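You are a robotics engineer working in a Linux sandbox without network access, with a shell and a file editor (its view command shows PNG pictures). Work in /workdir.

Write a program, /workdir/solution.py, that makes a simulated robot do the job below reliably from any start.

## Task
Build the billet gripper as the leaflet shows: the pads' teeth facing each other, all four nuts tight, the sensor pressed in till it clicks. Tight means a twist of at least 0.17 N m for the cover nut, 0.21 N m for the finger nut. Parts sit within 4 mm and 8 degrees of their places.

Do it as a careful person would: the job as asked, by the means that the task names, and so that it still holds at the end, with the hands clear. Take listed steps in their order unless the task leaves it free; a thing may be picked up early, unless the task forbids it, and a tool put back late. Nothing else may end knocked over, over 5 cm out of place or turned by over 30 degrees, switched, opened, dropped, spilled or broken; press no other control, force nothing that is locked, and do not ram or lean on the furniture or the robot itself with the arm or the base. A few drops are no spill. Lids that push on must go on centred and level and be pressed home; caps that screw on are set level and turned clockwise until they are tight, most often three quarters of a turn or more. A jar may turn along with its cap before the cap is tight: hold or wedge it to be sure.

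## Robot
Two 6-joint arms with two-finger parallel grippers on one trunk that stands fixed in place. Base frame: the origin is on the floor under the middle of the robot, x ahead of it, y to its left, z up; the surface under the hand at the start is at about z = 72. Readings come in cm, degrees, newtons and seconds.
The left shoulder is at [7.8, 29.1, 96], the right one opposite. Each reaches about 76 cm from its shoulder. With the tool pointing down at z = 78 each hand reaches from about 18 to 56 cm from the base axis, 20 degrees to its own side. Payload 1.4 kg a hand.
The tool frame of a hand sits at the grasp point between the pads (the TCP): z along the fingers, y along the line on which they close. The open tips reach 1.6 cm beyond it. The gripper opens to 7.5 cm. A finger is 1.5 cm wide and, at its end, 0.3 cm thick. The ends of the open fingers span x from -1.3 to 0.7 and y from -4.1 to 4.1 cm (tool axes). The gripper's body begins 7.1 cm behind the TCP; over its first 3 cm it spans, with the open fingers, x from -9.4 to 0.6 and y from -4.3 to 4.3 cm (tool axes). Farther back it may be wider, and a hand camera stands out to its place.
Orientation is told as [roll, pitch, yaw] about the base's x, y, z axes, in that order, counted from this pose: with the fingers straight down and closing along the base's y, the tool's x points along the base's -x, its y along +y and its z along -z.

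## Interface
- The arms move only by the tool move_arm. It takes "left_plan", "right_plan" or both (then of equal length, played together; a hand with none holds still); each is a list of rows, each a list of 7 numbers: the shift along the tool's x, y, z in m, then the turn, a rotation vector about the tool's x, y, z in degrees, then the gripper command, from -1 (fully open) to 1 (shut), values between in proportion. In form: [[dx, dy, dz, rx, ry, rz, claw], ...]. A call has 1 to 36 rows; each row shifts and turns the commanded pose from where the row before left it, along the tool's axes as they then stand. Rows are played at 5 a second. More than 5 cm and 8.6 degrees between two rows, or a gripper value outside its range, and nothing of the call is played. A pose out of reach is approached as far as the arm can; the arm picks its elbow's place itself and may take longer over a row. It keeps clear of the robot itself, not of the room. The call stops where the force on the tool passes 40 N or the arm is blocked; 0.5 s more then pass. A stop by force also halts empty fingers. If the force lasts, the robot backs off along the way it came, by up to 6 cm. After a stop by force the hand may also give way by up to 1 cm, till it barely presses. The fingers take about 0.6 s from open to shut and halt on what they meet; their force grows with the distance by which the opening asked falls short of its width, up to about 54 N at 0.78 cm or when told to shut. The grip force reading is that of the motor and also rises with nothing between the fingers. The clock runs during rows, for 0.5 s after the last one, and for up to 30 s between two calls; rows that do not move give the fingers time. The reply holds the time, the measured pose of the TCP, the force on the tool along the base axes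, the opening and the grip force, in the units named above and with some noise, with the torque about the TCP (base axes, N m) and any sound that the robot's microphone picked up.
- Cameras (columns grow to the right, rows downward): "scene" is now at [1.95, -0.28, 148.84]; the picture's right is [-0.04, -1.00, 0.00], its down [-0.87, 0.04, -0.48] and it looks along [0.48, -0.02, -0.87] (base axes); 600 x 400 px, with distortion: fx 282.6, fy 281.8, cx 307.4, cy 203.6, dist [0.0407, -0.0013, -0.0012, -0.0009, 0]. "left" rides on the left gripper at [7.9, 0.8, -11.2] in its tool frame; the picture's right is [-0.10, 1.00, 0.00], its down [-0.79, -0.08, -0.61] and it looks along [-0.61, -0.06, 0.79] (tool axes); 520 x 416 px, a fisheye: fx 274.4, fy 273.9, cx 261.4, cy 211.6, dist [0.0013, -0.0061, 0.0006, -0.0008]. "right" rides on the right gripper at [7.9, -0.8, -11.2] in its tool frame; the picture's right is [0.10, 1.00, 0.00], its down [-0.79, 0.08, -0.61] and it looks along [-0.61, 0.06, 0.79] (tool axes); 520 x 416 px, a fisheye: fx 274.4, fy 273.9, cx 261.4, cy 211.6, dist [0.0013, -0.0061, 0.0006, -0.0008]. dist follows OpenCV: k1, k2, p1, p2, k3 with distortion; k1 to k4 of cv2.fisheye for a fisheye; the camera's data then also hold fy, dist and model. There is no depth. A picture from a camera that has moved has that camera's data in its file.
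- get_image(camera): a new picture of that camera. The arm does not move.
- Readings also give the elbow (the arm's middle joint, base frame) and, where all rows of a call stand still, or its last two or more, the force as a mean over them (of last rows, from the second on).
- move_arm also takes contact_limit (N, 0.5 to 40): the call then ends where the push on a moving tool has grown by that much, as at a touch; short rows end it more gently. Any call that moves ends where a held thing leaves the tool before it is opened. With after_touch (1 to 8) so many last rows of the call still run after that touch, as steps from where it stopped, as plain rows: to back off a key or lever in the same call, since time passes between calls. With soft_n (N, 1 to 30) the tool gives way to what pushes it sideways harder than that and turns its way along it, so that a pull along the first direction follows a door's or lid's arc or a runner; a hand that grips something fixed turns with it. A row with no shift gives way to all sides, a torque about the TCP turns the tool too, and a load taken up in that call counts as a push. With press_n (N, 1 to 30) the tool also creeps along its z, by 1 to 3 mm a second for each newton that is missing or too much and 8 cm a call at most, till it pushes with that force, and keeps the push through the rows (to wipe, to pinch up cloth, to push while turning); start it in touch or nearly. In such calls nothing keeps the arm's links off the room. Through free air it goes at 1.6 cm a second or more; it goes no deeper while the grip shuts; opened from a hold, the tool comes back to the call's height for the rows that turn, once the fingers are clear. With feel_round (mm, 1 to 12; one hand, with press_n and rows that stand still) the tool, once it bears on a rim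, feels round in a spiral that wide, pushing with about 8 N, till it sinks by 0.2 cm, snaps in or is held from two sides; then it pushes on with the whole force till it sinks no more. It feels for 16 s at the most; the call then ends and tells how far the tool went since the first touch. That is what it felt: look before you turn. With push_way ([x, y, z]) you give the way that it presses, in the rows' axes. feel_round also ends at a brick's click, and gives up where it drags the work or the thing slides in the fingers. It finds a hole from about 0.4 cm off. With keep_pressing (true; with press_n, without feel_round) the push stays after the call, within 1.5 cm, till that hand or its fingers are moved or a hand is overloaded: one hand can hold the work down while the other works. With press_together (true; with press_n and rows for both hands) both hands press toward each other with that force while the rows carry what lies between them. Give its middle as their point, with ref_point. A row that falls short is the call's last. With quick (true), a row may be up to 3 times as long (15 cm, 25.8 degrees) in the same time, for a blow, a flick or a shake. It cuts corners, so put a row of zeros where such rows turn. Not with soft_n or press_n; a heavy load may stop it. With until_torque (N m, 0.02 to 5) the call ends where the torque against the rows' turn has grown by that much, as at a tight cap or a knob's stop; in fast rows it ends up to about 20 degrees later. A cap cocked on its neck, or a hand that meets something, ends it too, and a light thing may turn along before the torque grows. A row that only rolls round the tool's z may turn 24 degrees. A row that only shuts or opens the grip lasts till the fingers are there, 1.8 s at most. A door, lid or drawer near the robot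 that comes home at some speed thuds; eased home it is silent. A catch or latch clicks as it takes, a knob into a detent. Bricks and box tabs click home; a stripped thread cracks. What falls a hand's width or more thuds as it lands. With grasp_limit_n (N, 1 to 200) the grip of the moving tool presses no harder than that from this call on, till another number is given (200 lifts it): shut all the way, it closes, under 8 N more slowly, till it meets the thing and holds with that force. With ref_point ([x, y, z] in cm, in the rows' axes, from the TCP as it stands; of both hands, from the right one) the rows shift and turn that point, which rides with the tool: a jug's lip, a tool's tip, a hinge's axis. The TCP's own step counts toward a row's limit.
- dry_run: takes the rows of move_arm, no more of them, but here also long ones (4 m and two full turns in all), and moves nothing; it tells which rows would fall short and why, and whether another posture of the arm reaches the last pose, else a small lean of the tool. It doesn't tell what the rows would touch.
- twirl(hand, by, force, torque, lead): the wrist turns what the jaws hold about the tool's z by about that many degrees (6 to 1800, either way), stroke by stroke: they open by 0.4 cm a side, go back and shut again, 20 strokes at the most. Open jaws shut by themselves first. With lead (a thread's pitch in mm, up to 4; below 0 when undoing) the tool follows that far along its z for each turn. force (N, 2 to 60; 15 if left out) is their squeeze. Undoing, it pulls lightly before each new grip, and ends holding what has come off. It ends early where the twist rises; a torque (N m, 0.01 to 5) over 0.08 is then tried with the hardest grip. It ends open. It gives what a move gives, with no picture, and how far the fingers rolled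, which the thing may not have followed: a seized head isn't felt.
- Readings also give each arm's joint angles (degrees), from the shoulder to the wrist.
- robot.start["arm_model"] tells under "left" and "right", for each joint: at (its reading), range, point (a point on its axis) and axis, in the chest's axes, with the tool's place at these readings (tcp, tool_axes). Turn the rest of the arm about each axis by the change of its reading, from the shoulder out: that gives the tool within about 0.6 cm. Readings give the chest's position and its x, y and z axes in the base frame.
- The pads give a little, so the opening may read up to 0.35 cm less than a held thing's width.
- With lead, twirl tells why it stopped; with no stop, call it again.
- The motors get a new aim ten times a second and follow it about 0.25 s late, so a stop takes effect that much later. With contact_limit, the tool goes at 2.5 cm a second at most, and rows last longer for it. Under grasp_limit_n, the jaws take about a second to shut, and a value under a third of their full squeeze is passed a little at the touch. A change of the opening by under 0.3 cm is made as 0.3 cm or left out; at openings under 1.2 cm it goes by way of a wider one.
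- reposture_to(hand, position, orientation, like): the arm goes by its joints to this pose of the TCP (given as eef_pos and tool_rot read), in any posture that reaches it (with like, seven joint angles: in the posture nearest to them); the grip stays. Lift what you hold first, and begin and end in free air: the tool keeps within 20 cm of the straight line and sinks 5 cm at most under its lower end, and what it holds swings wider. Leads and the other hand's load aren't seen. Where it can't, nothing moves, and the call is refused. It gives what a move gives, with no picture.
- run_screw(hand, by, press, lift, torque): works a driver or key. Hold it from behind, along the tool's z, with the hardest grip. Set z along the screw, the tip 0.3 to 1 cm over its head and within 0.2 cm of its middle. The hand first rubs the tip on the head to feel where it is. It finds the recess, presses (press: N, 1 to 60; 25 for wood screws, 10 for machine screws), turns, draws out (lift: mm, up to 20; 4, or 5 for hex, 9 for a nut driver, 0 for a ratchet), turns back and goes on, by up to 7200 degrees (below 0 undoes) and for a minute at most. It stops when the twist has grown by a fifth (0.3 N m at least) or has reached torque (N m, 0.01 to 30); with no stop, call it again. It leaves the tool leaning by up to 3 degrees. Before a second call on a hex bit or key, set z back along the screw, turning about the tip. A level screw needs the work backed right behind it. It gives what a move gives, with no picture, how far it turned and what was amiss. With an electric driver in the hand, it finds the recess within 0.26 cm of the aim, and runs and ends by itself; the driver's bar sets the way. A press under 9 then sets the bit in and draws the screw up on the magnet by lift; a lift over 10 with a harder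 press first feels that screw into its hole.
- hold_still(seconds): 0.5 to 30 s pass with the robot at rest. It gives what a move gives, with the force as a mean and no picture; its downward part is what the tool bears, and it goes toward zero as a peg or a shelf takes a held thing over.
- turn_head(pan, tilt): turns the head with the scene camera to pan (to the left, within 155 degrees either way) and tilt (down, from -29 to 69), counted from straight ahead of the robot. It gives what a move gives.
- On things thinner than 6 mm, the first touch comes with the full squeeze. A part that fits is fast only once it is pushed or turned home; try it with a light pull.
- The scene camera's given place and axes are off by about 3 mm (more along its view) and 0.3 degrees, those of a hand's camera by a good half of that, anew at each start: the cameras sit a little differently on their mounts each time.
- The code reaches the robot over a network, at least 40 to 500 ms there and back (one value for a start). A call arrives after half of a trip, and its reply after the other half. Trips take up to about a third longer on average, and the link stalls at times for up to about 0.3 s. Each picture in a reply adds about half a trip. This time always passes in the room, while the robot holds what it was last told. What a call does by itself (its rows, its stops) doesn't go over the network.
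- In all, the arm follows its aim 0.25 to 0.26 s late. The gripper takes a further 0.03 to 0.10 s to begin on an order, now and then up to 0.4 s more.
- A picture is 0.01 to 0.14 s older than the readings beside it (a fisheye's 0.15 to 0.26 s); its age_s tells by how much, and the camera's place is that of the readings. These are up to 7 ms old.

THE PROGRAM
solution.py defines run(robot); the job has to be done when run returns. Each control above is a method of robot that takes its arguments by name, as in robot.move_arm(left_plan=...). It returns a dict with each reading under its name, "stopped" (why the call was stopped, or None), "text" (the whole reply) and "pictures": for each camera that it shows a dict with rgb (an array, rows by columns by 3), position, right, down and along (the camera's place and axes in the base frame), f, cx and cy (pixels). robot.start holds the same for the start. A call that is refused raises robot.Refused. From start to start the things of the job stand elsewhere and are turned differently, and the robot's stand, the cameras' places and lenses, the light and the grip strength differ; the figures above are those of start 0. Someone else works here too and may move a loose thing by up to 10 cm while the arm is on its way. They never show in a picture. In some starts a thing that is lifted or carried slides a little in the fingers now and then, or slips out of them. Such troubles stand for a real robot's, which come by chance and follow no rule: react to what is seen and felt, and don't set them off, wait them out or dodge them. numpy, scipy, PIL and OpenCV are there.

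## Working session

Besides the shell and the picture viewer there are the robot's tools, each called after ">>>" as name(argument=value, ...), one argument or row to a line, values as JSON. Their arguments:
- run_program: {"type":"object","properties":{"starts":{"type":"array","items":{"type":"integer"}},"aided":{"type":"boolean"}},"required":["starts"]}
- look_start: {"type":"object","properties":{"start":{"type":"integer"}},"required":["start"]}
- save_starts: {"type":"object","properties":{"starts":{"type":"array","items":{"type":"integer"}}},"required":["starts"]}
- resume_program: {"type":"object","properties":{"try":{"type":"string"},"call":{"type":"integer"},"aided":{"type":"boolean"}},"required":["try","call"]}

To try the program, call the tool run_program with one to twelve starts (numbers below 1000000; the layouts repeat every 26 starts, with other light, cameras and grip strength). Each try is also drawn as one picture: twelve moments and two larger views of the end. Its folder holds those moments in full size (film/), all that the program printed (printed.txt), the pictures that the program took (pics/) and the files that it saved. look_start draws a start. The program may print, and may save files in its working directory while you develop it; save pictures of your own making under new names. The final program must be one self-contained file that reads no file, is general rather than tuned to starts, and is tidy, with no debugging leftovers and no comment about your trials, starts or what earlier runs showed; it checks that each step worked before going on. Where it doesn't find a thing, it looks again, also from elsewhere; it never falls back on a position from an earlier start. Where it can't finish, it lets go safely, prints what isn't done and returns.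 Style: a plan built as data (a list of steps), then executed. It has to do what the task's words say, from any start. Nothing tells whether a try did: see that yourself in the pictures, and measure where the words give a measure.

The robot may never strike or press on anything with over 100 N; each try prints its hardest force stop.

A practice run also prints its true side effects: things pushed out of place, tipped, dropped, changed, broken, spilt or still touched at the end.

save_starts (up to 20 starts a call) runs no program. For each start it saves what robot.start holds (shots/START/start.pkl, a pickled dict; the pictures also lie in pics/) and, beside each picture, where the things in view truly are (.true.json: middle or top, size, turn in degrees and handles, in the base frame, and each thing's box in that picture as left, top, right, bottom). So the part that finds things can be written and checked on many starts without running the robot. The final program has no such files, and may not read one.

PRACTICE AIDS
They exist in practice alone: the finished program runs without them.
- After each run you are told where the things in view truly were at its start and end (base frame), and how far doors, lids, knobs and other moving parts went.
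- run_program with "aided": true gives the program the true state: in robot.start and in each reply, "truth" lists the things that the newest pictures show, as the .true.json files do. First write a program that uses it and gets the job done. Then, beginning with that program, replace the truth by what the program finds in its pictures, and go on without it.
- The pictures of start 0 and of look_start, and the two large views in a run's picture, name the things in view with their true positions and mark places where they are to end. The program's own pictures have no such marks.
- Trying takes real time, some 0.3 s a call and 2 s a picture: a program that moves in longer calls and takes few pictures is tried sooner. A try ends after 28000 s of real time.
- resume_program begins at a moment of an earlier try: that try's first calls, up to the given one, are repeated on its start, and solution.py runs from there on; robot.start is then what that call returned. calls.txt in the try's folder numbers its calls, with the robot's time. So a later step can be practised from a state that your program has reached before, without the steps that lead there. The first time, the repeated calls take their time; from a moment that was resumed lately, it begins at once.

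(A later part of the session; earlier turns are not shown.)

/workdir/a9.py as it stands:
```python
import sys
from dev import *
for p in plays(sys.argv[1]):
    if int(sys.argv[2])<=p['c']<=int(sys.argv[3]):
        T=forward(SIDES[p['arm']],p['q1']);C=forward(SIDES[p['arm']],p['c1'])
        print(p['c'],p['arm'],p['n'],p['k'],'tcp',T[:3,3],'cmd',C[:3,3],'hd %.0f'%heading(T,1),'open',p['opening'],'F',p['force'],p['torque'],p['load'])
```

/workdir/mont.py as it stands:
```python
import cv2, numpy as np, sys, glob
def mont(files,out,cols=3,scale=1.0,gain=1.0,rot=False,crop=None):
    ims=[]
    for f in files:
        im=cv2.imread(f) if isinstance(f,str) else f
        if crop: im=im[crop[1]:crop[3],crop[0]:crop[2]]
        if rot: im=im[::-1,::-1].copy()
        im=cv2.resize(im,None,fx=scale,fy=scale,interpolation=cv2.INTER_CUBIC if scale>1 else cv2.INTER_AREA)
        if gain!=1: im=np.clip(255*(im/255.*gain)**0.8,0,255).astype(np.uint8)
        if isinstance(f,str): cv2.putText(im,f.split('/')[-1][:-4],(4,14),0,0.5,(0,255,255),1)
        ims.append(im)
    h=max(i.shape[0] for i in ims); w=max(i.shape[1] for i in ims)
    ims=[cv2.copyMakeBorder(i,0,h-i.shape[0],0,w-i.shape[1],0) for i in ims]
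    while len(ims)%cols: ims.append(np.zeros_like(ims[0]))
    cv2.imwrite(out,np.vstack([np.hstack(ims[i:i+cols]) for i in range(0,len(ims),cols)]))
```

```bash
cd /workdir && sed -n 384,500p runs/072_start61/log.txt | cut -c1-170; python a9.py 072_start61 1052 1062 | cut -c1-200
```

```text
== saved 9 at call 913 time 1670.3 real 1003
   TRUE finger nut [55.8, 8.0, 81.9] 124.0 0
   TRUE finger nut [58.4, -22.6, 72.7] 84.0 0
#917 carry finger nut right 0.48 final Grip(point=(0, 0, 1.05), across=0, width=3.2, cost=0, skew=0, short=0, endwise=False) 35.0 35.22
#924 pick miss [-0.06  0.03 -0.08  0.52  0.26  0.26]
#925 closed 3.01 3.2
#927 stroke 35.64 [ 75 -10] 45
#928 hover [-0.13 -0.4   2.01 -0.54  0.74 -0.14]
  #929 r sees finger q0.68 n328 blur 1.6 surprise 5.7
#929 watch [True] [-0.04 -0.36  2.03 -0.68  0.87 -0.55]
   #930 dry_run: ['every row is in reach']
   #931 dry_run: ['every row is in reach']
   #932 dry_run: ['every row is in reach']
   #933 dry_run: ['every row is in reach']
   #934 dry_run: ['every row is in reach']
   #935 dry_run: ['every row is in reach']
   #936 dry_run: ['every row is in reach']
   #937 dry_run: ['every row is in reach']
  #940 l sees finger q0.65 n192 blur 0.5 surprise 3.8
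#940 watch [True, True] [-0.06 -0.29  1.99 -0.73  1.04 -0.36]
   #941 dry_run: ['every row is in reach']
#944 watch [True, True] [-0.05 -0.26  1.22 -0.63  0.56 -0.25]
#947 poise [0.09 0.1 ]
#952 tap (0, 0.4) [0.03 0.33 0.62] [0.09 0.31 0.6 ] [0.11 0.32 1.19 0.91 0.44 0.6 ]
#957 tap [0. 0.] [-0.01  0.01  0.17] [0.12 0.11 0.35] [0.05 0.07 0.87 0.3  0.41 0.35]
   #958 dry_run: ['every row is in reach']
   #959 dry_run: ['every row is in reach']
   #960 dry_run: ['every row is in reach']
   #961 dry_run: ['every row is in reach']
#965 turned [  0.16   0.16   0.84   0.43  -0.51 -55.1 ]
#966 pulled [  0.12   0.08   0.89   0.44  -0.56 -55.07]
#970 stroke right 45.0 85 -20 0.85
#975 stroke -20 8.09 3.01 0.22 [0.0, -0.05, 0.08] [-0.   -0.05 -0.11]
#978 start [0.02 0.12 0.1 ]
#980 stroke 81 8.07 3.08 0.09 [-0.02, 0.09, 0.07] [-0.    0.05  0.04]
#981 stroke 77 8.06 3.08 0.13 [-0.03, 0.1, 0.11] [-0.02  0.06  0.03]
#982 stroke 73 8.05 3.08 0.13 [0.06, 0.1, 0.11] [0.02 0.02 0.02]
#983 stroke 69 8.03 3.08 0.11 [-0.02, 0.08, 0.07] [0.05 0.03 0.08]
#984 stroke 65 8.02 3.08 0.15 [0.0, 0.12, 0.11] [0.01 0.08 0.01]
#985 stroke 61 8.0 3.08 0.16 [-0.01, 0.08, 0.07] [0.02 0.03 0.04]
#987 stroke -20 7.72 3.1 0.17 [0.14, -0.04, 0.13] [ 0.13 -0.17  0.08]
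#990 start [ 0.07 -0.01  0.18]
#992 stroke -20 7.36 3.02 0.24 [0.0, -0.03, 0.14] [ 0.06 -0.05  0.11]
#995 start [ 0.01 -0.09 -0.11]
#997 stroke 81 7.34 3.08 0.12 [-0.01, 0.08, 0.07] [-0.02 -0.12 -0.15]
#998 stroke 77 7.33 3.08 0.12 [-0.03, 0.14, 0.06] [-0.08 -0.04 -0.2 ]
#999 stroke 73 7.32 3.08 0.13 [-0.01, 0.06, 0.11] [-0.06 -0.11 -0.15]
#1000 stroke 69 7.3 3.08 0.15 [0.03, 0.11, 0.09] [-0.06 -0.12 -0.16]
#1001 stroke 65 7.29 3.08 0.14 [0.03, 0.12, 0.12] [-0.05 -0.13 -0.2 ]
#1002 stroke 61 7.27 3.08 0.15 [-0.09, 0.07, 0.08] [-0.1  -0.08 -0.18]
#1004 stroke -20 6.99 3.1 0.15 [0.14, -0.06, 0.09] [-0.07 -0.05 -0.09]
#1007 start [ 0.1  -0.01  0.07]
#1009 stroke -20 6.63 3.02 0.17 [-0.06, 0.01, 0.09] [-0.01 -0.02  0.09]
#1012 start [-0.06 -0.01  0.06]
#1014 stroke -20 6.26 3.1 0.19 [-0.01, 0.02, 0.07] [-0.08 -0.04  0.02]
#1017 start [-0.08  0.08 -0.07]
#1019 stroke -20 5.9 3.01 0.26 [-0.05, -0.05, 0.15] [-0.    0.07 -0.09]
#1022 start [-0.01 -0.    0.08]
#1024 stroke 81 5.89 3.08 0.13 [-0.02, 0.1, 0.06] [-0.06 -0.02 -0.  ]
#1025 stroke 77 5.87 3.08 0.15 [-0.05, 0.07, 0.1] [-0.07  0.   -0.01]
#1026 stroke 73 5.86 3.08 0.18 [0.06, 0.04, 0.11] [-0.04 -0.02  0.03]
#1027 stroke 69 5.84 3.08 0.1 [-0.04, 0.11, 0.06] [-0.05 -0.02 -0.02]
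#1028 stroke 65 5.83 3.08 0.16 [0.08, 0.07, 0.13] [-0.05  0.   -0.01]
#1029 stroke 61 5.82 3.08 0.17 [-0.05, 0.07, 0.06] [-0.05 -0.02 -0.  ]
#1031 stroke -20 5.54 3.1 0.21 [0.02, -0.01, 0.11] [ 0.01 -0.07  0.03]
#1034 start [-0.06 -0.04  0.01]
#1036 stroke 81 5.52 3.01 0.07 [-0.09, 0.07, 0.05] [-0.08 -0.01 -0.1 ]
#1037 stroke 77 5.51 3.01 0.12 [-0.03, 0.09, 0.04] [-0.14  0.07 -0.11]
#1038 stroke 73 5.49 3.01 0.11 [-0.05, 0.02, 0.09] [-0.11 -0.05 -0.1 ]
#1039 stroke 69 5.48 3.01 0.12 [-0.07, 0.01, 0.02] [-0.13  0.08 -0.09]
#1040 stroke 65 5.47 3.01 0.14 [-0.05, 0.08, 0.09] [-0.07 -0.03 -0.03]
#1041 stroke 61 5.45 3.01 0.1 [-0.08, 0.11, 0.09] [-0.09 -0.05 -0.09]
#1043 stroke -20 5.17 3.02 0.14 [0.03, -0.06, 0.08] [-0.06 -0.05 -0.09]
#1046 start [ 0.11  0.03 -0.05]
#1048 stroke -20 4.81 3.01 0.1 [0.04, -0.04, 0.12] [ 0.13 -0.19 -0.06]
#1051 start [0.03 0.09 0.16]
#1053 stroke -20 4.44 3.1 0.16 [0.06, 0.01, 0.12] [ 0.12 -0.18  0.1 ]
#1056 start [-0.06 -0.12 -0.09]
#1058 stroke -20 4.08 3.01 0.2 [0.03, -0.07, 0.09] [-0.07 -0.1  -0.11]
#1061 start [0.04 0.06 0.02]
Trouble: the jaws miss the right finger nut.
== saved t1062 at call 1062 time 1928.8 real 1156
#1069 stroke right 45.0 85 -20 0.41
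#1079 stroke -20 3.71 3.02 0.15 [0.18, -0.03, 0.09] [ 0.3  -0.48  0.02]
#1082 start [0.11 0.12 0.25]
#1084 stroke -20 3.35 2.9 0.23 [0.08, 0.05, 0.12] [ 0.47 -0.51  0.24]
#1087 start [-0.11 -0.08  0.07]
#1089 stroke 81 3.33 3.01 0.15 [-0.05, 0.03, 0.08] [-0.09 -0.21 -0.03]
#1090 stroke 77 3.32 3.01 0.05 [-0.08, -0.12, -0.01] [-0.16  0.04  0.04]
#1091 stroke 73 3.31 3.01 0.16 [-0.05, 0.02, 0.09] [-0.07 -0.15  0.  ]
#1092 stroke 69 3.29 3.01 0.16 [-0.07, -0.02, 0.13] [-0.04 -0.18 -0.05]
#1093 stroke 65 3.28 3.01 0.19 [-0.02, 0.01, 0.14] [-0.05 -0.14 -0.04]
#1094 stroke 61 3.26 3.01 0.13 [-0.11, 0.02, 0.12] [-0.02 -0.11 -0.02]
#1096 stroke -20 2.98 3.02 0.17 [-0.11, 0.0, 0.11] [ 0.15 -0.32 -0.01]
#1099 start [ 0.05  0.13 -0.16]
Trouble: the jaws miss the right finger nut.
== saved t1100 at call 1100 time 2002.1 real 1198
#1107 stroke right 45.0 85 -20 0.3
Trouble: the jaws miss the right finger nut.
== saved t1114 at call 1114 time 2030.7 real 1213
#1121 stroke right 45.0 85 -20 0.45
Trouble: the jaws miss the right finger nut.
== saved t1128 at call 1128 time 2059.7 real 1235
#1135 stroke right 45.0 85 -20 0.45
   #1142 move_arm: ['stopped in row 1 (right hand): the held thing left the tool; the commanded pose is now the measured one']
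Trouble: the jaws miss the right finger nut.
== saved t1144 at call 1144 time 2089.7 real 1256
#1151 stroke right 45.0 85 -20 0.45
Trouble: the jaws miss the right finger nut.
== saved t1160 at call 1160 time 2119.7 real 1272
Not done: right finger nut, left pad, right pad, sensor (gave up after 6 tries).
1052 right 0 {'wait': 2, 'grasp_limit_n': 35} tcp [55.36 -1.22 84.  ] cmd [55.29 -1.26 83.58] hd 173 open 3.1 F [0.5, 0.2, 1.1] [-0.03, 0.09, -0.03] None
1053 right 17 {} tcp [54.16  1.28 84.01] cmd [54.12  1.12 83.45] hd 68 open 3.1 F [0.2, -2.1, -0.3] [0.06, 0.01, 0.12] None
1055 right 0 {'wait': 2, 'grasp_limit_n': 200} tcp [54.22  1.24 84.03] cmd [54.16  1.28 84.01] hd 68 open 4.28 F [0.3, 0.8, 0.5] [-0.02, 0.05, 0.02] None
1056 right 17 {} tcp [55.37 -1.06 84.14] cmd [55.31 -1.2  83.66] hd 173 open 4.28 F [-8.2, -3.5, -0.3] [-0.01, -0.03, -0.07] None
1057 right 0 {'wait': 2, 'grasp_limit_n': 35} tcp [55.39 -1.06 84.17] cmd [55.31 -1.2  83.66] hd 173 open 3.01 F [-0.6, -0.1, 1.5] [-0.05, 0.04, -0.03] None
1058 right 17 {} tcp [54.33  1.22 84.17] cmd [54.12  1.12 83.41] hd 68 open 3.01 F [-5.1, -6.1, -0.3] [0.03, -0.07, 0.09] None
1060 right 0 {'wait': 2, 'grasp_limit_n': 200} tcp [54.36  1.17 84.24] cmd [54.33  1.22 84.17] hd 68 open 4.3 F [0.1, 0.7, 0.8] [-0.02, 0.02, 0.0] None
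1061 right 17 {} tcp [55.28 -1.23 83.99] cmd [55.27 -1.28 83.56] hd 173 open 4.3 F [-9.9, -2.1, 0.8] [0.02, 0.01, -0.01] None
1062 right 0 {'wait': 2, 'grasp_limit_n': 200} tcp [55.77 -1.73 84.59] cmd [55.27 -1.28 83.56] hd 172 open 0.0 F [0.5, -1.2, 2.4] [-0.03, 0.02, 0.0] None
```

```bash
cd /workdir && cat pp.py; ls runs/072_start61/m | tail -40 | tr '\n' ' '; python pp.py 072_start61 1062 1160
```

```text
import glob,sys
from mont import *
def pics(run,c0,c1):
    f=sorted((x for x in glob.glob('runs/%s/pics/*.png'%run) if not x.split('/')[-1].startswith('000')),key=lambda x:int(x.split('/')[-1].split('_')[0]))
    c=[int(l.split()[0]) for l in open('runs/%s/calls.txt'%run) if 'get_image' in l]
    return [(k,x) for k,x in zip(c[-len(f):],f) if c0<=k<=c1]
if __name__=='__main__':
    p=pics(sys.argv[1],int(sys.argv[2]),int(sys.argv[3])); print([(k,x.split('/')[-1]) for k,x in p])
    mont([x for k,x in p][:12],'v.png',int(sys.argv[4]) if len(sys.argv)>4 else 3,float(sys.argv[5]) if len(sys.argv)>5 else 0.9,1.3,rot=True)
0921_housing.jpg 0927_fingernut.jpg 0927_housing.jpg 0929_finger.jpg 0929_fingernut.jpg 0929_housing.jpg 0929_slider.jpg 0939_finger.jpg 0939_fingernut.jpg 0939_housing.jpg 0939_slider.jpg 0940_finger.jpg 0940_fingernut.jpg 0940_housing.jpg 0943_finger.jpg 0943_fingernut.jpg 0943_housing.jpg 0944_finger.jpg 0944_fingernut.jpg 0944_housing.jpg 0970_fingernut.jpg 0970_housing.jpg 0972_fingernut.jpg 0972_housing.jpg 1069_housing.jpg 1071_fingernut.jpg 1071_housing.jpg 1107_housing.jpg 1109_fingernut.jpg 1109_housing.jpg 1121_housing.jpg 1123_fingernut.jpg 1123_housing.jpg 1135_housing.jpg 1137_fingernut.jpg 1137_housing.jpg 1151_housing.jpg 1153_fingernut.jpg 1153_housing.jpg 1167_housing.jpg [(1069, '1131_scene.png'), (1071, '1133_right.png'), (1107,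 '1169_scene.png'), (1109, '1171_right.png'), (1121, '1183_scene.png'), (1123, '1185_right.png'), (1135, '1197_scene.png'), (1137, '1199_right.png'), (1151, '1213_scene.png'), (1153, '1215_right.png')]
```

```bash
cd /workdir && python a9.py 072_start61 1072 1160 | grep "grasp_limit" | cut -c1-170; python -c "
from mont import *
mont(['runs/072_start61/m/%s_fingernut.jpg'%k for k in ('0972','1071','1109','1123','1137','1153')],'v.png',3,1.0,1.0)"
```

```text
1078 right 0 {'wait': 2, 'grasp_limit_n': 35} tcp [55.19 -0.95 84.02] cmd [54.95 -0.82 83.52] hd 173 open 3.02 F [-5.3, -1.3, -0.7] [0.05, -0.06, 0.02] None
1081 right 0 {'wait': 2, 'grasp_limit_n': 200} tcp [54.05  1.58 84.12] cmd [54.01  1.54 84.03] hd 69 open 4.32 F [1.7, 0.8, 1.1] [0.0, 0.01, 0.01] None
1083 right 0 {'wait': 2, 'grasp_limit_n': 35} tcp [55.31 -1.36 83.74] cmd [55.23 -1.3  83.29] hd 173 open 2.9 F [-5.2, -1.0, 0.5] [-0.01, -0.04, -0.03] None
1086 right 0 {'wait': 2, 'grasp_limit_n': 200} tcp [53.86  1.56 83.84] cmd [53.86  1.54 83.78] hd 69 open 4.28 F [2.0, 1.9, 0.5] [-0.01, 0.01, 0.02] None
1088 right 0 {'wait': 2, 'grasp_limit_n': 200} tcp [55.46 -1.07 83.91] cmd [55.31 -1.22 83.43] hd 173 open 3.01 F [-6.3, -1.5, -0.2] [-0.03, -0.1, -0.06] None
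1095 right 0 {'wait': 2, 'grasp_limit_n': 35} tcp [54.7  -0.57 84.12] cmd [54.75 -0.62 84.77] hd 149 open 3.02 F [4.1, 1.8, 0.5] [-0.03, -0.02, 0.08] None
1098 right 0 {'wait': 2, 'grasp_limit_n': 200} tcp [54.12  1.45 84.01] cmd [54.14  1.39 83.96] hd 69 open 4.32 F [0.0, 0.3, 0.5] [0.02, -0.03, 0.0] None
1100 right 0 {'wait': 2, 'grasp_limit_n': 35} tcp [55.45 -1.81 84.43] cmd [55.24 -1.28 83.44] hd 173 open 0.07 F [-0.5, -1.6, 1.9] [-0.03, 0.1, -0.04] None
1103 right 0 {'wait': 2, 'grasp_limit_n': 200} tcp [55.53 -1.99 84.48] cmd [55.44 -1.81 84.42] hd 172 open 1.06 F [-0.4, -1.2, -0.8] [0.01, -0.06, 0.0] None
1114 right 0 {'wait': 2, 'grasp_limit_n': 35} tcp [55.49 -1.79 84.38] cmd [55.07 -1.24 83.12] hd 172 open 0.0 F [-4.0, -3.9, 2.6] [0.06, 0.02, 0.0] None
1117 right 0 {'wait': 2, 'grasp_limit_n': 200} tcp [55.58 -1.87 84.45] cmd [55.49 -1.79 84.38] hd 172 open 1.01 F [2.5, 0.2, 0.4] [0.02, 0.03, 0.02] None
1128 right 0 {'wait': 2, 'grasp_limit_n': 35} tcp [55.17 -1.63 84.55] cmd [54.99 -0.8  83.74] hd 173 open 0.0 F [-5.3, -4.1, 0.4] [0.01, 0.0, 0.02] None
1131 right 0 {'wait': 2, 'grasp_limit_n': 200} tcp [55.24 -1.74 84.6 ] cmd [55.17 -1.63 84.55] hd 173 open 1.01 F [-1.0, -1.0, -0.3] [-0.01, -0.02, 0.0] None
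1144 right 0 {'wait': 2, 'grasp_limit_n': 35} tcp [55.35 -1.76 84.62] cmd [55.35 -1.68 84.62] hd 172 open 0.0 F [-0.9, -0.5, -0.3] [0.02, -0.04, -0.03] None
1147 right 0 {'wait': 2, 'grasp_limit_n': 200} tcp [55.4  -1.77 84.62] cmd [55.35 -1.75 84.62] hd 172 open 1.01 F [-0.4, 0.1, -0.7] [-0.02, -0.05, 0.01] None
1160 right 0 {'wait': 2, 'grasp_limit_n': 35} tcp [55.38 -1.53 83.8 ] cmd [55.79 -1.42 83.4 ] hd 173 open 2.74 F [-0.3, 0.3, 2.4] [-0.03, 0.04, 0.0] None
```

View /workdir/v.png

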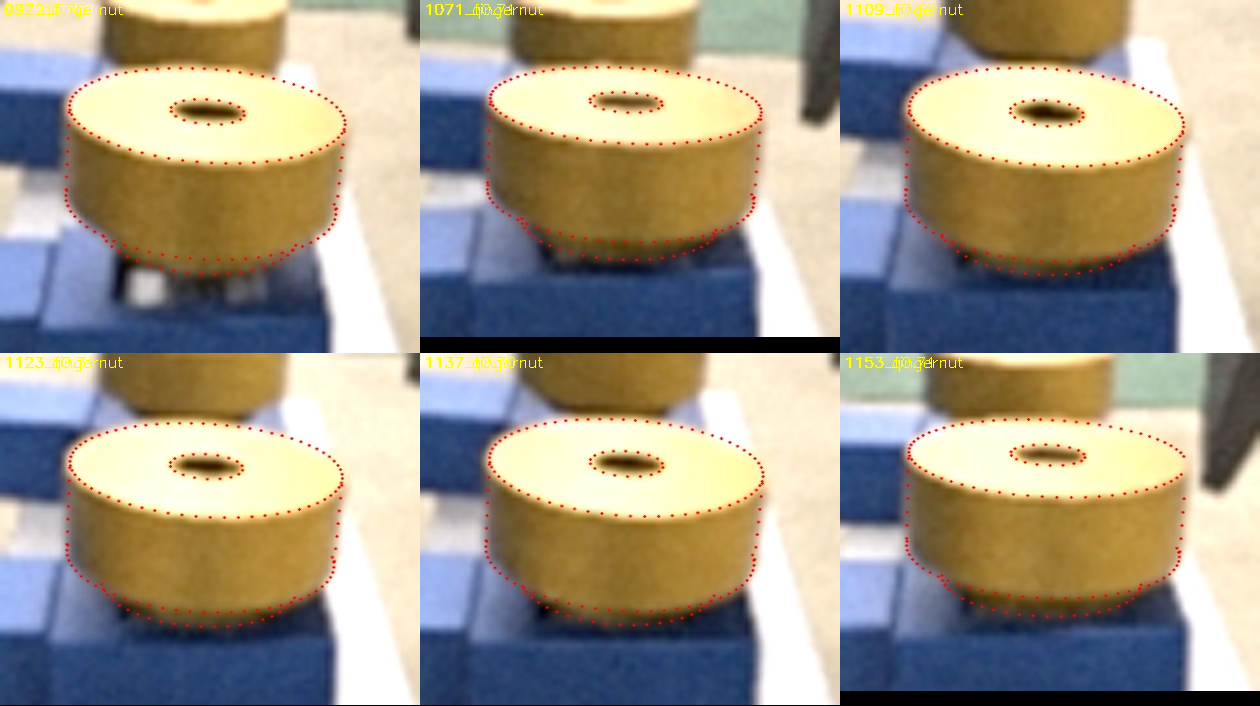

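```bash
cd /workdir && cat src/1_geo.py src/2_shapes.py
```

```text
"""Builds the billet gripper as the leaflet shows.

The head camera finds the housing and the loose parts, the hand cameras measure them closely, and a
Kalman filter learns the errors of the arms from those pictures. Lengths are in cm, joint angles in
degrees, poses are 4x4 matrices in the base frame.
"""
import time
from collections import namedtuple
from itertools import product

import cv2
import numpy as np
from scipy.spatial import ConvexHull
from scipy.spatial.transform import Rotation

TABLE = 72.0
UP = np.array([0.0, 0.0, 1.0])
RAD = np.pi / 180


def trace(*what):
    pass


class Trouble(Exception):
    """A step did not work out."""


# ---------------------------------------------------------------- rigid motions

def pose(place=(0, 0, 0), axes=np.eye(3)):
    T = np.eye(4)
    T[:3, :3], T[:3, 3] = axes, place
    return T


def shift(x=0.0, y=0.0, z=0.0):
    return pose((x, y, z))


def twist(v):
    """The pose that shifts by v[:3] and turns by the rotation vector v[3:]."""
    return pose(v[:3], cv2.Rodrigues(np.array(v[3:], float))[0])


def untwist(T):
    return np.r_[T[:3, 3], Rotation.from_matrix(T[:3, :3]).as_rotvec()]


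def turn(axis, degrees):
    c, s = np.cos(degrees * RAD), np.sin(degrees * RAD)
    i, j = {'x': (1, 2), 'y': (2, 0), 'z': (0, 1)}[axis]
    T = np.zeros((*np.shape(c), 4, 4)) + np.eye(4)
    T[..., i, i], T[..., i, j], T[..., j, i], T[..., j, j] = c, -s, s, c
    return T


def inverse(T):
    return pose(-T[:3, :3].T @ T[:3, 3], T[:3, :3].T)


def apply(T, points):
    return np.asarray(points, float) @ T[:3, :3].T + T[:3, 3]


def adjoint(T):
    A = np.zeros((6, 6))
    A[:3, :3] = A[3:, 3:] = T[:3, :3]
    A[:3, 3:] = np.cross(T[:3, 3], T[:3, :3].T).T
    return A


def gap(A, B):
    """Distance and angle in degrees between two poses."""
    v = untwist(inverse(A) @ B)
    return np.linalg.norm(v[:3]), np.linalg.norm(v[3:]) / RAD


def spread(*sigmas):
    """Covariance of a pose from three lengths and three angles in degrees."""
    return np.diag((np.array(sigmas, float) * [1, 1, 1, RAD, RAD, RAD]) ** 2)


def ramp(x, low, high):
    return np.clip((x - low) / (high - low), 0, 1)


# ---------------------------------------------------------------- kinematics

SIDES = {'left': 1.0, 'right': -1.0}
DOWN = turn('y', 180)
LOWEST = np.array([-148.0, -88, 17, -88, 2, -118])
HIGHEST = np.array([173.0, 118, 175, 88, 178, 118])
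UPPER, FORE, CROOK, WRIST = 26.4, np.hypot(24.5, 6.0), np.arctan2(6.0, 24.5), 7.404
TOOL = np.array([4.4, 0.0, 16.635])
STIFFNESS = np.array([80.0, 80, 80, 10, 10, 10]) * RAD
FRICTION = np.array([0.26, 0.11, 0.46, 0.4, 0.38, 0.38])
GEAR_LOSS = np.array([0, 0.1, 0, 0, 0, 0])


def shoulder(side):
    return np.array([6.01, 30 * side, 96.01])


def frames(side, q):
    """The frame after each joint, for one or many sets of joint angles."""
    q = np.moveaxis(q, -1, 0)
    base = pose(shoulder(side)) @ turn('z', -side * q[0])
    upper = base @ shift(2) @ turn('y', q[1])
    fore = upper @ shift(z=UPPER) @ turn('y', q[2])
    link = fore @ shift(-6, 0, 24.5) @ turn('y', q[3] - 180)
    wrist = link @ shift(z=-WRIST) @ turn('x', side * (q[4] - 90))
    return base, upper, fore, link, wrist, wrist @ turn('z', side * q[5])


def forward(side, q):
    return frames(side, q)[-1] @ DOWN @ pose(TOOL)


def chain(side, q):
    """The tool's pose, and a point on and the direction of each joint's axis."""
    all_frames = np.array(frames(side, q))
    signs = np.array([-side, 1, 1, 1, side, side])[:, None]
    return all_frames[-1] @ DOWN @ pose(TOOL), all_frames[:, :3, 3], signs * all_frames[range(6), :3, [2, 1, 1, 1, 0, 2]]


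def jacobian(side, q, point):
    """Shift of a point of the tool, and the tool's turn, for one degree of each joint."""
    tool, points, axes = chain(side, q)
    return np.vstack([np.cross(axes, apply(tool, point) - points).T, axes.T]) * RAD


def joints(side, T):
    """Joint angles for one or many tool poses; NaN where the arm is too short."""
    R = T[..., :3, :3]
    x, y, z = np.moveaxis(T[..., :3, 3] - R @ TOOL - shoulder(side), -1, 0)
    pan = np.arctan2(y, x)
    c, s = np.cos(pan)[..., None], np.sin(pan)[..., None]
    out, across = c * R[..., 0, :] + s * R[..., 1, :], c * R[..., 1, :] - s * R[..., 0, :]
    pitch = np.arctan2(-out[..., 2], -R[..., 2, 2])
    r, z = np.hypot(x, y) - 2 + WRIST * np.sin(pitch), z + WRIST * np.cos(pitch)
    k = (r * r + z * z - UPPER ** 2 - FORE ** 2) / (2 * UPPER * FORE)
    bend = np.arccos(np.where(np.abs(k) <= 1, k, np.nan))
    lift = np.arctan2(r, z) - np.arctan2(FORE * np.sin(bend), UPPER + FORE * np.cos(bend))
    lean, roll = np.arcsin(np.clip(across[..., 2], -1, 1)), np.arctan2(-across[..., 0], across[..., 1])
    return np.stack([-side * pan, lift, bend + CROOK, pitch + np.pi - lift - bend - CROOK,
                     np.pi / 2 + side * lean, side * roll], -1) / RAD


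def room(q):
    """Degrees left to the nearest joint limit; negative when out of reach."""
    return np.nan_to_num(np.minimum(q - LOWEST, HIGHEST - q).min(-1), nan=-90.0)


HULL = np.array([(x, k * y, z) for k in (1, -1) for x, y, z in (
    (0.7, 4.1, 1.6), (-0.5, 4.1, 1.6), (-4, 4.7, -1.5), (0.7, 4.7, -2), (0.7, 6.2, -5.5), (-4, 6.2, -5.5), (-9, 6.2, -6.3),
    (0.7, 2.4, -9.5), (-9.4, 2.4, -9.5), (-4.4, 3.6, -15), (-8, 0, -15), (-0.8, 0, -15), (4, 1, -11.5),
    (8.8, 1.5, -10.3), (10, 1.5, -12.1), (8.4, 1.5, -13.6))])


def from_body(tools):
    """The distance of a hand from the robot's shelf and shoulders, for one or many tool poses."""
    x, y, z = np.moveaxis(tools[..., :3, :3] @ HULL.T + tools[..., :3, 3:], -2, 0)
    shelf = np.array([x - 14.9, np.abs(y) - 42.8, np.abs(z - 82.1) - 3])
    column = np.array([np.hypot(x - 6.2, np.abs(y) - 30) - 4.4, np.abs(z - 89.6) - 9.7])
    return np.min([np.linalg.norm(np.maximum(d, 0), axis=0) + np.minimum(d.max(0), 0) for d in (shelf, column)], (0, -1))


def gravity_load(side, q):
    """Rough torque of the arm's own weight on each joint, in N m."""
    tool, points, axes = chain(side, q)
    masses = ((1, (points[1] + points[2]) / 2, 1.3), (2, (points[2] + points[3]) / 2, 1.0),
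              (3, (points[3] + points[4]) / 2, 0.45), (4, points[4], 0.4), (5, points[4] + 7 * tool[:3, 2], 0.75))
    load = np.zeros(6)
    for last, centre, mass in masses:
        load[:last + 1] += (axes * np.cross(centre - points, -UP)).sum(1)[:last + 1] * mass * 0.0981
    return load


def aim(place, heading, tilt):
    """Tool pose whose fingers lean from straight down towards the heading."""
    return pose(place) @ turn('z', heading) @ turn('y', -tilt) @ DOWN


# ---------------------------------------------------------------- shapes

Solid = namedtuple('Solid', 'corners planes colour marks')


def circle(x, y, r, z, n=12):
    a = np.arange(n) * 2 * np.pi / n
    return np.c_[x + r * np.cos(a), y + r * np.sin(a), np.full(n, z)]


def square(x0, x1, y0, y1, z):
    return np.array([(x0, y0, z), (x1, y0, z), (x1, y1, z), (x0, y1, z)], float)


class Shape:
    """A thing as coloured convex solids, with sample points on the edges that a camera can see."""

    def __init__(self, step=0.15):
        self.step, self.solids, self.cones = step, [], []
        self.points, self.tangents, self.faces = np.zeros((0, 3)), np.zeros((0, 3)), np.zeros((0, 6))

    def add_edge(self, points, tangents, faces=np.zeros(6)):
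        self.points = np.vstack([self.points, points])
        self.tangents = np.vstack([self.tangents, np.broadcast_to(tangents, points.shape)])
        self.faces = np.vstack([self.faces, np.tile(faces, (len(points), 1))])

    def line(self, a, b, faces=np.zeros(6)):
        """With the normals of its two faces, the line counts only where it is on the outline."""
        length = np.linalg.norm(b - a)
        n = max(1, round(length / self.step))
        self.add_edge(a + np.outer(np.arange(1, n + 1) / (n + 1), b - a), (b - a) / length, faces)

    def loop(self, corners, outline=0):
        for i, side in enumerate([(-1, 0), (0, -1), (1, 0), (0, 1)]):
            self.line(corners[i], corners[i - 1], [*side, 0, 0, 0, outline])

    def ring(self, x, y, r, z):
        n = max(12, round(2 * np.pi * r / self.step))
        self.add_edge(circle(x, y, r, z, n), np.cross(UP, circle(0, 0, 1, 0, n)))

    def solid(self, colour, *corners):
        corners = np.vstack(corners)
        self.solids.append(Solid(corners, np.unique(ConvexHull(corners).equations.round(5), axis=0), colour, []))

    def box(self, colour, x0, x1, y0, y1, z0, z1):
        foot, top = square(x0, x1, y0, y1, z0), square(x0, x1, y0, y1, z1)
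        self.solid(colour, foot, top)
        self.loop(foot)
        self.loop(top)
        for a, b in zip(foot, top):
            self.line(a, b)

    def rod(self, colour, r, z0, z1, x=0.0, y=0.0, taper=0.0, rims='top foot'):
        self.solid(colour, circle(x, y, r, z0), circle(x, y, r - taper, z1))
        n = max(1, round((z1 - z0) / self.step))
        self.cones.append((x, y, r, taper / (z1 - z0), z0, (np.arange(n) + 0.5) / n * (z1 - z0)))
        if 'top' in rims:
            self.ring(x, y, r - taper, z1)
        if 'foot' in rims:
            self.ring(x, y, r, z0)

    def hole(self, x, y, r, z):
        self.ring(x, y, r, z)
        self.solids[-1].marks.append((circle(x, y, r, z), None))

    def window(self, corners, colour=None):
        self.loop(corners)
        self.solids[-1].marks.append((corners, colour))

    def corners(self):
        return np.vstack([solid.corners for solid in self.solids])

    def edges(self, eye):
        """Points and directions of the fixed edges and of the round parts' outlines."""
        points, tangents = [self.points], [self.tangents]
        for x, y, r, slope, z0, z in self.cones:
            towards = np.arctan2(eye[1] - y, eye[0] - x)
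            half = np.arccos(np.clip((r - slope * (eye[2] - z0)) / np.hypot(eye[0] - x, eye[1] - y), -1, 1))
            for a in (towards - half, towards + half):
                c, s = np.cos(a), np.sin(a)
                points.append(np.c_[x + (r - slope * z) * c, y + (r - slope * z) * s, z0 + z])
                tangents.append(np.tile(np.array([-slope * c, -slope * s, 1]) / np.hypot(1, slope), (len(z), 1)))
        return np.vstack(points), np.vstack(tangents)

    def holds(self, points):
        """Which points lie inside a solid, and not in one of its holes."""
        inside = np.zeros(len(points), bool)
        for solid in self.solids:
            within = (points @ solid.planes[:, :3].T + solid.planes[:, 3] < 0).all(1)
            for corners, _ in solid.marks:
                within &= ((points < corners.min(0)) | (points > corners.max(0)))[:, :2].any(1)
            inside |= within
        return inside

    def hides(self, points, eye, grow=-0.015):
        """Which points the solids cover, seen from the eye."""
        hidden = np.zeros(len(points), bool)
        for solid in self.solids:
            normals = solid.planes[:, :3].T
            rate = (eye - points) @ normals
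            t = (grow - solid.planes[:, 3] - points @ normals) / np.where(np.abs(rate) < 1e-9, 1e-9, rate)
            hidden |= np.where(rate < 0, t, 0).max(1) < np.where(rate >= 0, t, 1).min(1)
        return hidden


PLATE = np.array([5.5, 12, 0.58])
DECK = 7.6


def housing_shape():
    """x points to the back, y to the left; the label and the sensor's bracket are at the front."""
    s = Shape(0.3)
    foot, top = (square(-1, 1, -1, 1, z) * PLATE for z in (0, 1))
    s.solid('teal', foot, top)
    s.loop(foot, -1)
    s.loop(top, 1)
    s.solid('metal', circle(0, 0, 4.1, 0.58), circle(0, 0, 4.1, 1.92))
    s.box('metal', -2.81, 2.81, -10, 10, 1.92, 6.46)
    s.window(square(-1.3, 1.3, -6.55, 6.55, 6.46), 'dark')
    s.loop(np.array([(-2.83, 2.99, 2.72), (-2.83, 9.05, 2.72), (-2.83, 9.05, 4.45), (-2.83, 2.99, 4.45)]))
    s.box('metal', -5.19, -2.81, -9.41, -7.02, 3.92, 5.84)
    s.hole(-4.09, -8.22, 0.63, 5.84)
    for y in (8.62, -8.62):
        s.rod('metal', 0.25, 6.46, 8.55, y=y, rims='top')
    return s


def block_shape():
    s = Shape(0.2)
    s.box('white', -1.8, 1.8, -2.2, 2.2, 0, 2.15)
    s.hole(0, 0, 0.66, 2.15)
    return s


def piston_shape():
    s = Shape()
    s.rod('yellow', 1.25, 0, 1.5)
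    s.rod('yellow', 1.25, 1.5, 3.5, taper=0.675, rims='')
    s.rod('yellow', 0.575, 3.5, 6.62, rims='')
    s.rod('yellow', 0.575, 6.62, 6.8, taper=0.1, rims='top')
    return s


def slider_shape():
    s = Shape()
    s.box('grey', -2.45, 2.45, -1.25, 1.25, 0, 1.85)
    s.box('grey', -1.37, 1.37, -1.05, 1.05, 1.85, 3.05)
    s.box('grey', -0.77, 0.77, -0.77, 0.77, 3.05, 4.35)
    s.rod('grey', 0.36, 4.35, 5.6, rims='top')
    return s


def cover_shape():
    s = Shape(0.25)
    s.box('grey', -10, 10, -2.8, 2.8, 0, 1)
    s.hole(0, 0, 0.69, 1)
    for side in (1, -1):
        s.hole(side * 8.61, 0, 0.36, 1)
        s.window(square(side * 3.95 - 1.66, side * 3.95 + 1.66, -1.19, 1.19, 1))
    return s


def finger_shape():
    s = Shape(0.2)
    s.box('blue', -1.39, 1.39, 2.41, 5.55, 0, 1.5)
    s.window(square(-0.86, 0.86, 3.1, 4.82, 1.5))
    s.loop(square(-0.86, 0.86, 3.1, 4.82, 0))
    s.box('blue', -1.08, 1.08, -1.72, 2.41, 0, 1.45)
    s.box('blue', -1.08, 1.08, -5.55, -1.72, 0, 0.55)
    for y in (-2.74, -4.65):
        s.rod('grey', 0.23, 0.55, 1.7, y=y, rims='top')
    return s


def pad_shape():
    """The teeth face along x."""
    s = Shape()
    s.box('orange', -1.5, 1.18, -1.7, 1.7, 0, 1.6)
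    for y in (0.955, -0.955):
        s.hole(-0.41, y, 0.28, 1.6)
        s.ring(-0.41, y, 0.28, 0)
    s.solid('dark', square(1.18, 1.5, -1.7, 1.7, 0), square(1.18, 1.5, -1.7, 1.7, 1.55))
    return s


def nut_shape(colour, r, height, bore):
    s = Shape()
    s.rod(colour, r, 0.38, height)
    s.hole(0, 0, bore, height)
    s.rod(colour, 0.735 * r, 0, 0.38, rims='foot')
    s.ring(0, 0, bore, 0)
    return s


def sensor_shape():
    """z runs from the end that goes into the bracket to the metal tip."""
    s = Shape(0.12)
    s.rod('green', 0.58, 0.05, 1.78)
    s.rod('grey', 0.83, 1.78, 2.15)
    s.rod('green', 0.69, 2.15, 4.32)
    s.rod('grey', 0.45, 4.32, 5.05)
    return s


FINGER_OUTLINE = np.array([(0.7, -6.3, 2.45), (0.7, -5.5, 2.45), (0.7, -3, 1.3), (0.7, -1, 0.7), (0.7, 1.1, 0.35),
                           (0.45, 1.6, 0.3), (-0.5, 1.6, 0.3), (-1.3, 0.9, 0.35), (-3.4, -1, 0.7),
                           (-5.6, -3, 1.3), (-8.4, -5.5, 2.45), (-9, -6.3, 2.45)])


def gripper_shape(opening):
    s = Shape()
    for side in (1, -1):
        for outline in (FINGER_OUTLINE[2:-2], FINGER_OUTLINE[[0, 1, 2, -3, -2, -1]]):
            s.solid('dark', [(x, side * (opening / 2 + k * thick), z) for x, z, thick in outline for k in (0, 1)])
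    s.solid('dark', square(-9.4, 0.7, -5.2, 5.2, -20), square(-9.4, 0.7, -5.2, 5.2, -6.3))
    return s


def fingertips_shape():
    """The outline of the wide open fingers as the hand's own camera sees it."""
    s = Shape(0.08)
    outline = np.array([(-5.6, 4.19, -3), (-3.4, 3.96, -1), (-1.3, 3.79, 0.9), (-0.45, 3.78, 1.6), (0.49, 3.78, 1.6),
                        (0.53, 4.03, 1.6), (0.7, 4.055, 1), (0.7, 4.37, -1), (0.7, 5.14, -3)])
    for line in (outline, outline * [1, -1, 1]):
        for a, b in zip(line, line[1:]):
            s.line(a, b)
    return s


def resting(shape, attitude):
    """The pose, over the origin, in which a shape with this attitude lies on z = 0."""
    corners = apply(attitude, shape.corners())
    return pose(np.r_[-(corners.min(0) + corners.max(0))[:2] / 2, -corners[:, 2].min()]) @ attitude


# A grip closes through a point of the thing, along its y turned by `across`, or along its z if `endwise`. A skewed grip lets
# the thing swing round as the jaws shut. `short` is how far over its seat it has to be let go; None: not for seating.
Grip = namedtuple('Grip', 'point across width cost skew short endwise', defaults=(0, 0, 0, False))
ROUND = tuple(range(0, 360, 15))


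def edge_grips(x, y, z, across, width, cost=4):
    """Grips to either side of the middle, for a thing at the limit of the reach."""
    return [Grip((side * x, side * y, z), across, width, cost, short=None) for side in (1, -1)]


class Kind:
    """A sort of thing: how it looks, the turns that leave it the same, how it can lie and be held."""

    def __init__(self, name, shape, count=1, spins=(0,), weight=0.0, attitudes=(np.eye(4),), grips=(), nose=(0, 0, 0), lean=0.2):
        self.name, self.shape, self.count, self.spins, self.grips = name, shape, count, spins, grips
        self.colour, self.nose, self.weight, self.lean = shape.solids[0].colour, nose, weight, lean
        self.rests = [resting(shape, attitude) for attitude in attitudes]
        corners = shape.corners()
        self.middle = (corners.min(0) + corners.max(0)) / 2
        self.size = np.ptp(corners, axis=0)

    def attitude(self, T):
        """The number of the rest that is nearest to this pose."""
        return int(np.argmax([max(rest[2, :3] @ (T @ turn('z', spin))[2, :3] for spin in self.spins) for rest in self.rests]))

    def way_up(self, T):
        """The rests through which the thing can be rolled from this pose to the usual one."""
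        k = self.attitude(T)
        return [rest for rest in self.rests[:k + 1] if abs(np.cross(rest[2, :3], self.rests[k][2, :3])[2]) < 0.1]

    def period(self, rest):
        """The turn about the vertical after which the thing looks the same again; 0 if it always does."""
        if abs(rest[2, 2]) < 0.99:
            return 360
        return 0 if self.spins == ROUND else 360 // len(self.spins)


FINGERTIPS = fingertips_shape()
HOUSING = Kind('housing', housing_shape())
BLOCK = Kind('block', block_shape(), spins=(0, 180))
PISTON = Kind('piston', piston_shape(), 1, ROUND, 1.4, [np.eye(4), turn('y', 97.7)], [Grip((0, 0, 5.4), 0, 1.1)])
SLIDER = Kind('slider', slider_shape(), 2, (0, 180), 2.5, [np.eye(4), turn('x', 90), turn('y', 90), turn('y', 119)], [
    Grip((0, 0, 3.05), 0, 2.1), Grip((0, 0, 3.05), 90, 2.74),
    *(Grip((0, 0, 5.2), across, 0.72, 2, short=None) for across in range(0, 180, 15))])
COVER = Kind('cover', cover_shape(), 1, (0, 180), 2.6, grips=[
    *(Grip((x, 0, 0.9), 0, 5.6, abs(x) / 2) for x in (0, -2, 2, -4, 4)), Grip((0, 0, 1.2), 90, 4.58, 6, short=0.8),
    *edge_grips(6, 0, 1.05, 0, 5.6, 7), *edge_grips(7.5, 0, 1.05, 0, 5.6, 12), *edge_grips(7.8, 0, 1.2, 90, 4.39, 9)])
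NUT_ATTITUDES = [np.eye(4), turn('y', 90), turn('y', 180)]
COVER_NUT = Kind('cover nut', nut_shape('dark', 1.165, 1.4, 0.33), 2, ROUND, 0.2, NUT_ATTITUDES, [
    Grip((0, 0, 1.05), 0, 2.4), *edge_grips(0.6, 0, 1.25, 0, 2.4)])
FINGER_ATTITUDES = [np.eye(4), turn('x', 2.2) @ turn('y', 90), turn('x', 2.2) @ turn('y', -90), turn('x', -90), turn('x', -178.6)]
FINGER = Kind('finger', finger_shape(), 2, (0,), 0.6, FINGER_ATTITUDES, nose=(0, 3.96, 0), lean=5, grips=[
    Grip((0, 3.96, 0.95), 90, 2.78), Grip((0, 0.2, 0.95), 90, 2.16, short=None),
    *(Grip((0, 0.2, 0.95), 90, 2.16, 2 + abs(skew) / 20, skew, None) for skew in (-40, -20, 20, 40)),
    *(Grip((0, -2.74, 1.45), across, 0.46, 6, short=None) for across in (-30, 0, 30)), Grip((0, -4.65, 1.45), 0, 0.46, 7, short=None)])
FINGER_NUT = Kind('finger nut', nut_shape('yellow', 1.567, 1.5, 0.42), 2, ROUND, 0.3, NUT_ATTITUDES, [
    Grip((0, 0, 1.05), 0, 3.2), *edge_grips(0.7, 0, 1.3, 0, 3.2)])
PAD = Kind('pad', pad_shape(), 2, (0,), 0.3, [np.eye(4), turn('x', 90), turn('y', 90), turn('y', -90)], nose=(-0.41, 0, 0), grips=[
    Grip((0, 0, 1.0), 90, 3.0), Grip((-0.2, 0, 1.0), 0, 3.4, 0.3), *edge_grips(0, 1.4, 1.4, 90, 3.0), *edge_grips(1.2, 0, 1.4, 0, 3.4),
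    *(Grip((0, 0, 1.0), side * across, 4.45, 3 + abs(across - 41) / 10, short=None) for across in (31, 41, 51) for side in (1, -1))])
SENSOR = Kind('sensor', sensor_shape(), 1, ROUND, 0.15, attitudes=[turn('y', 94)], lean=3, grips=[
    Grip((0, 0, 3.3), 0, 1.42), *(Grip((0, 0, 3.3), 0, 1.42, 2 + abs(skew) / 20, skew, None) for skew in (-45, -25, 25, 45)),
    *(Grip((0, 0, z), 0, width, 6 + abs(skew) / 20, skew, None) for z, width in ((0.4, 1.16), (4.75, 0.9)) for skew in (-40, -20, 0, 20, 40)),
    *(Grip((-0.35, y, 2.55), 0, 5.0, 5 + abs(skew) / 10, skew, None, True) for y in (0.4, -0.4) for skew in (-24, -12, 0, 12, 24))])
PARTS = (PISTON, SLIDER, COVER, COVER_NUT, FINGER, FINGER_NUT, PAD, SENSOR)
```

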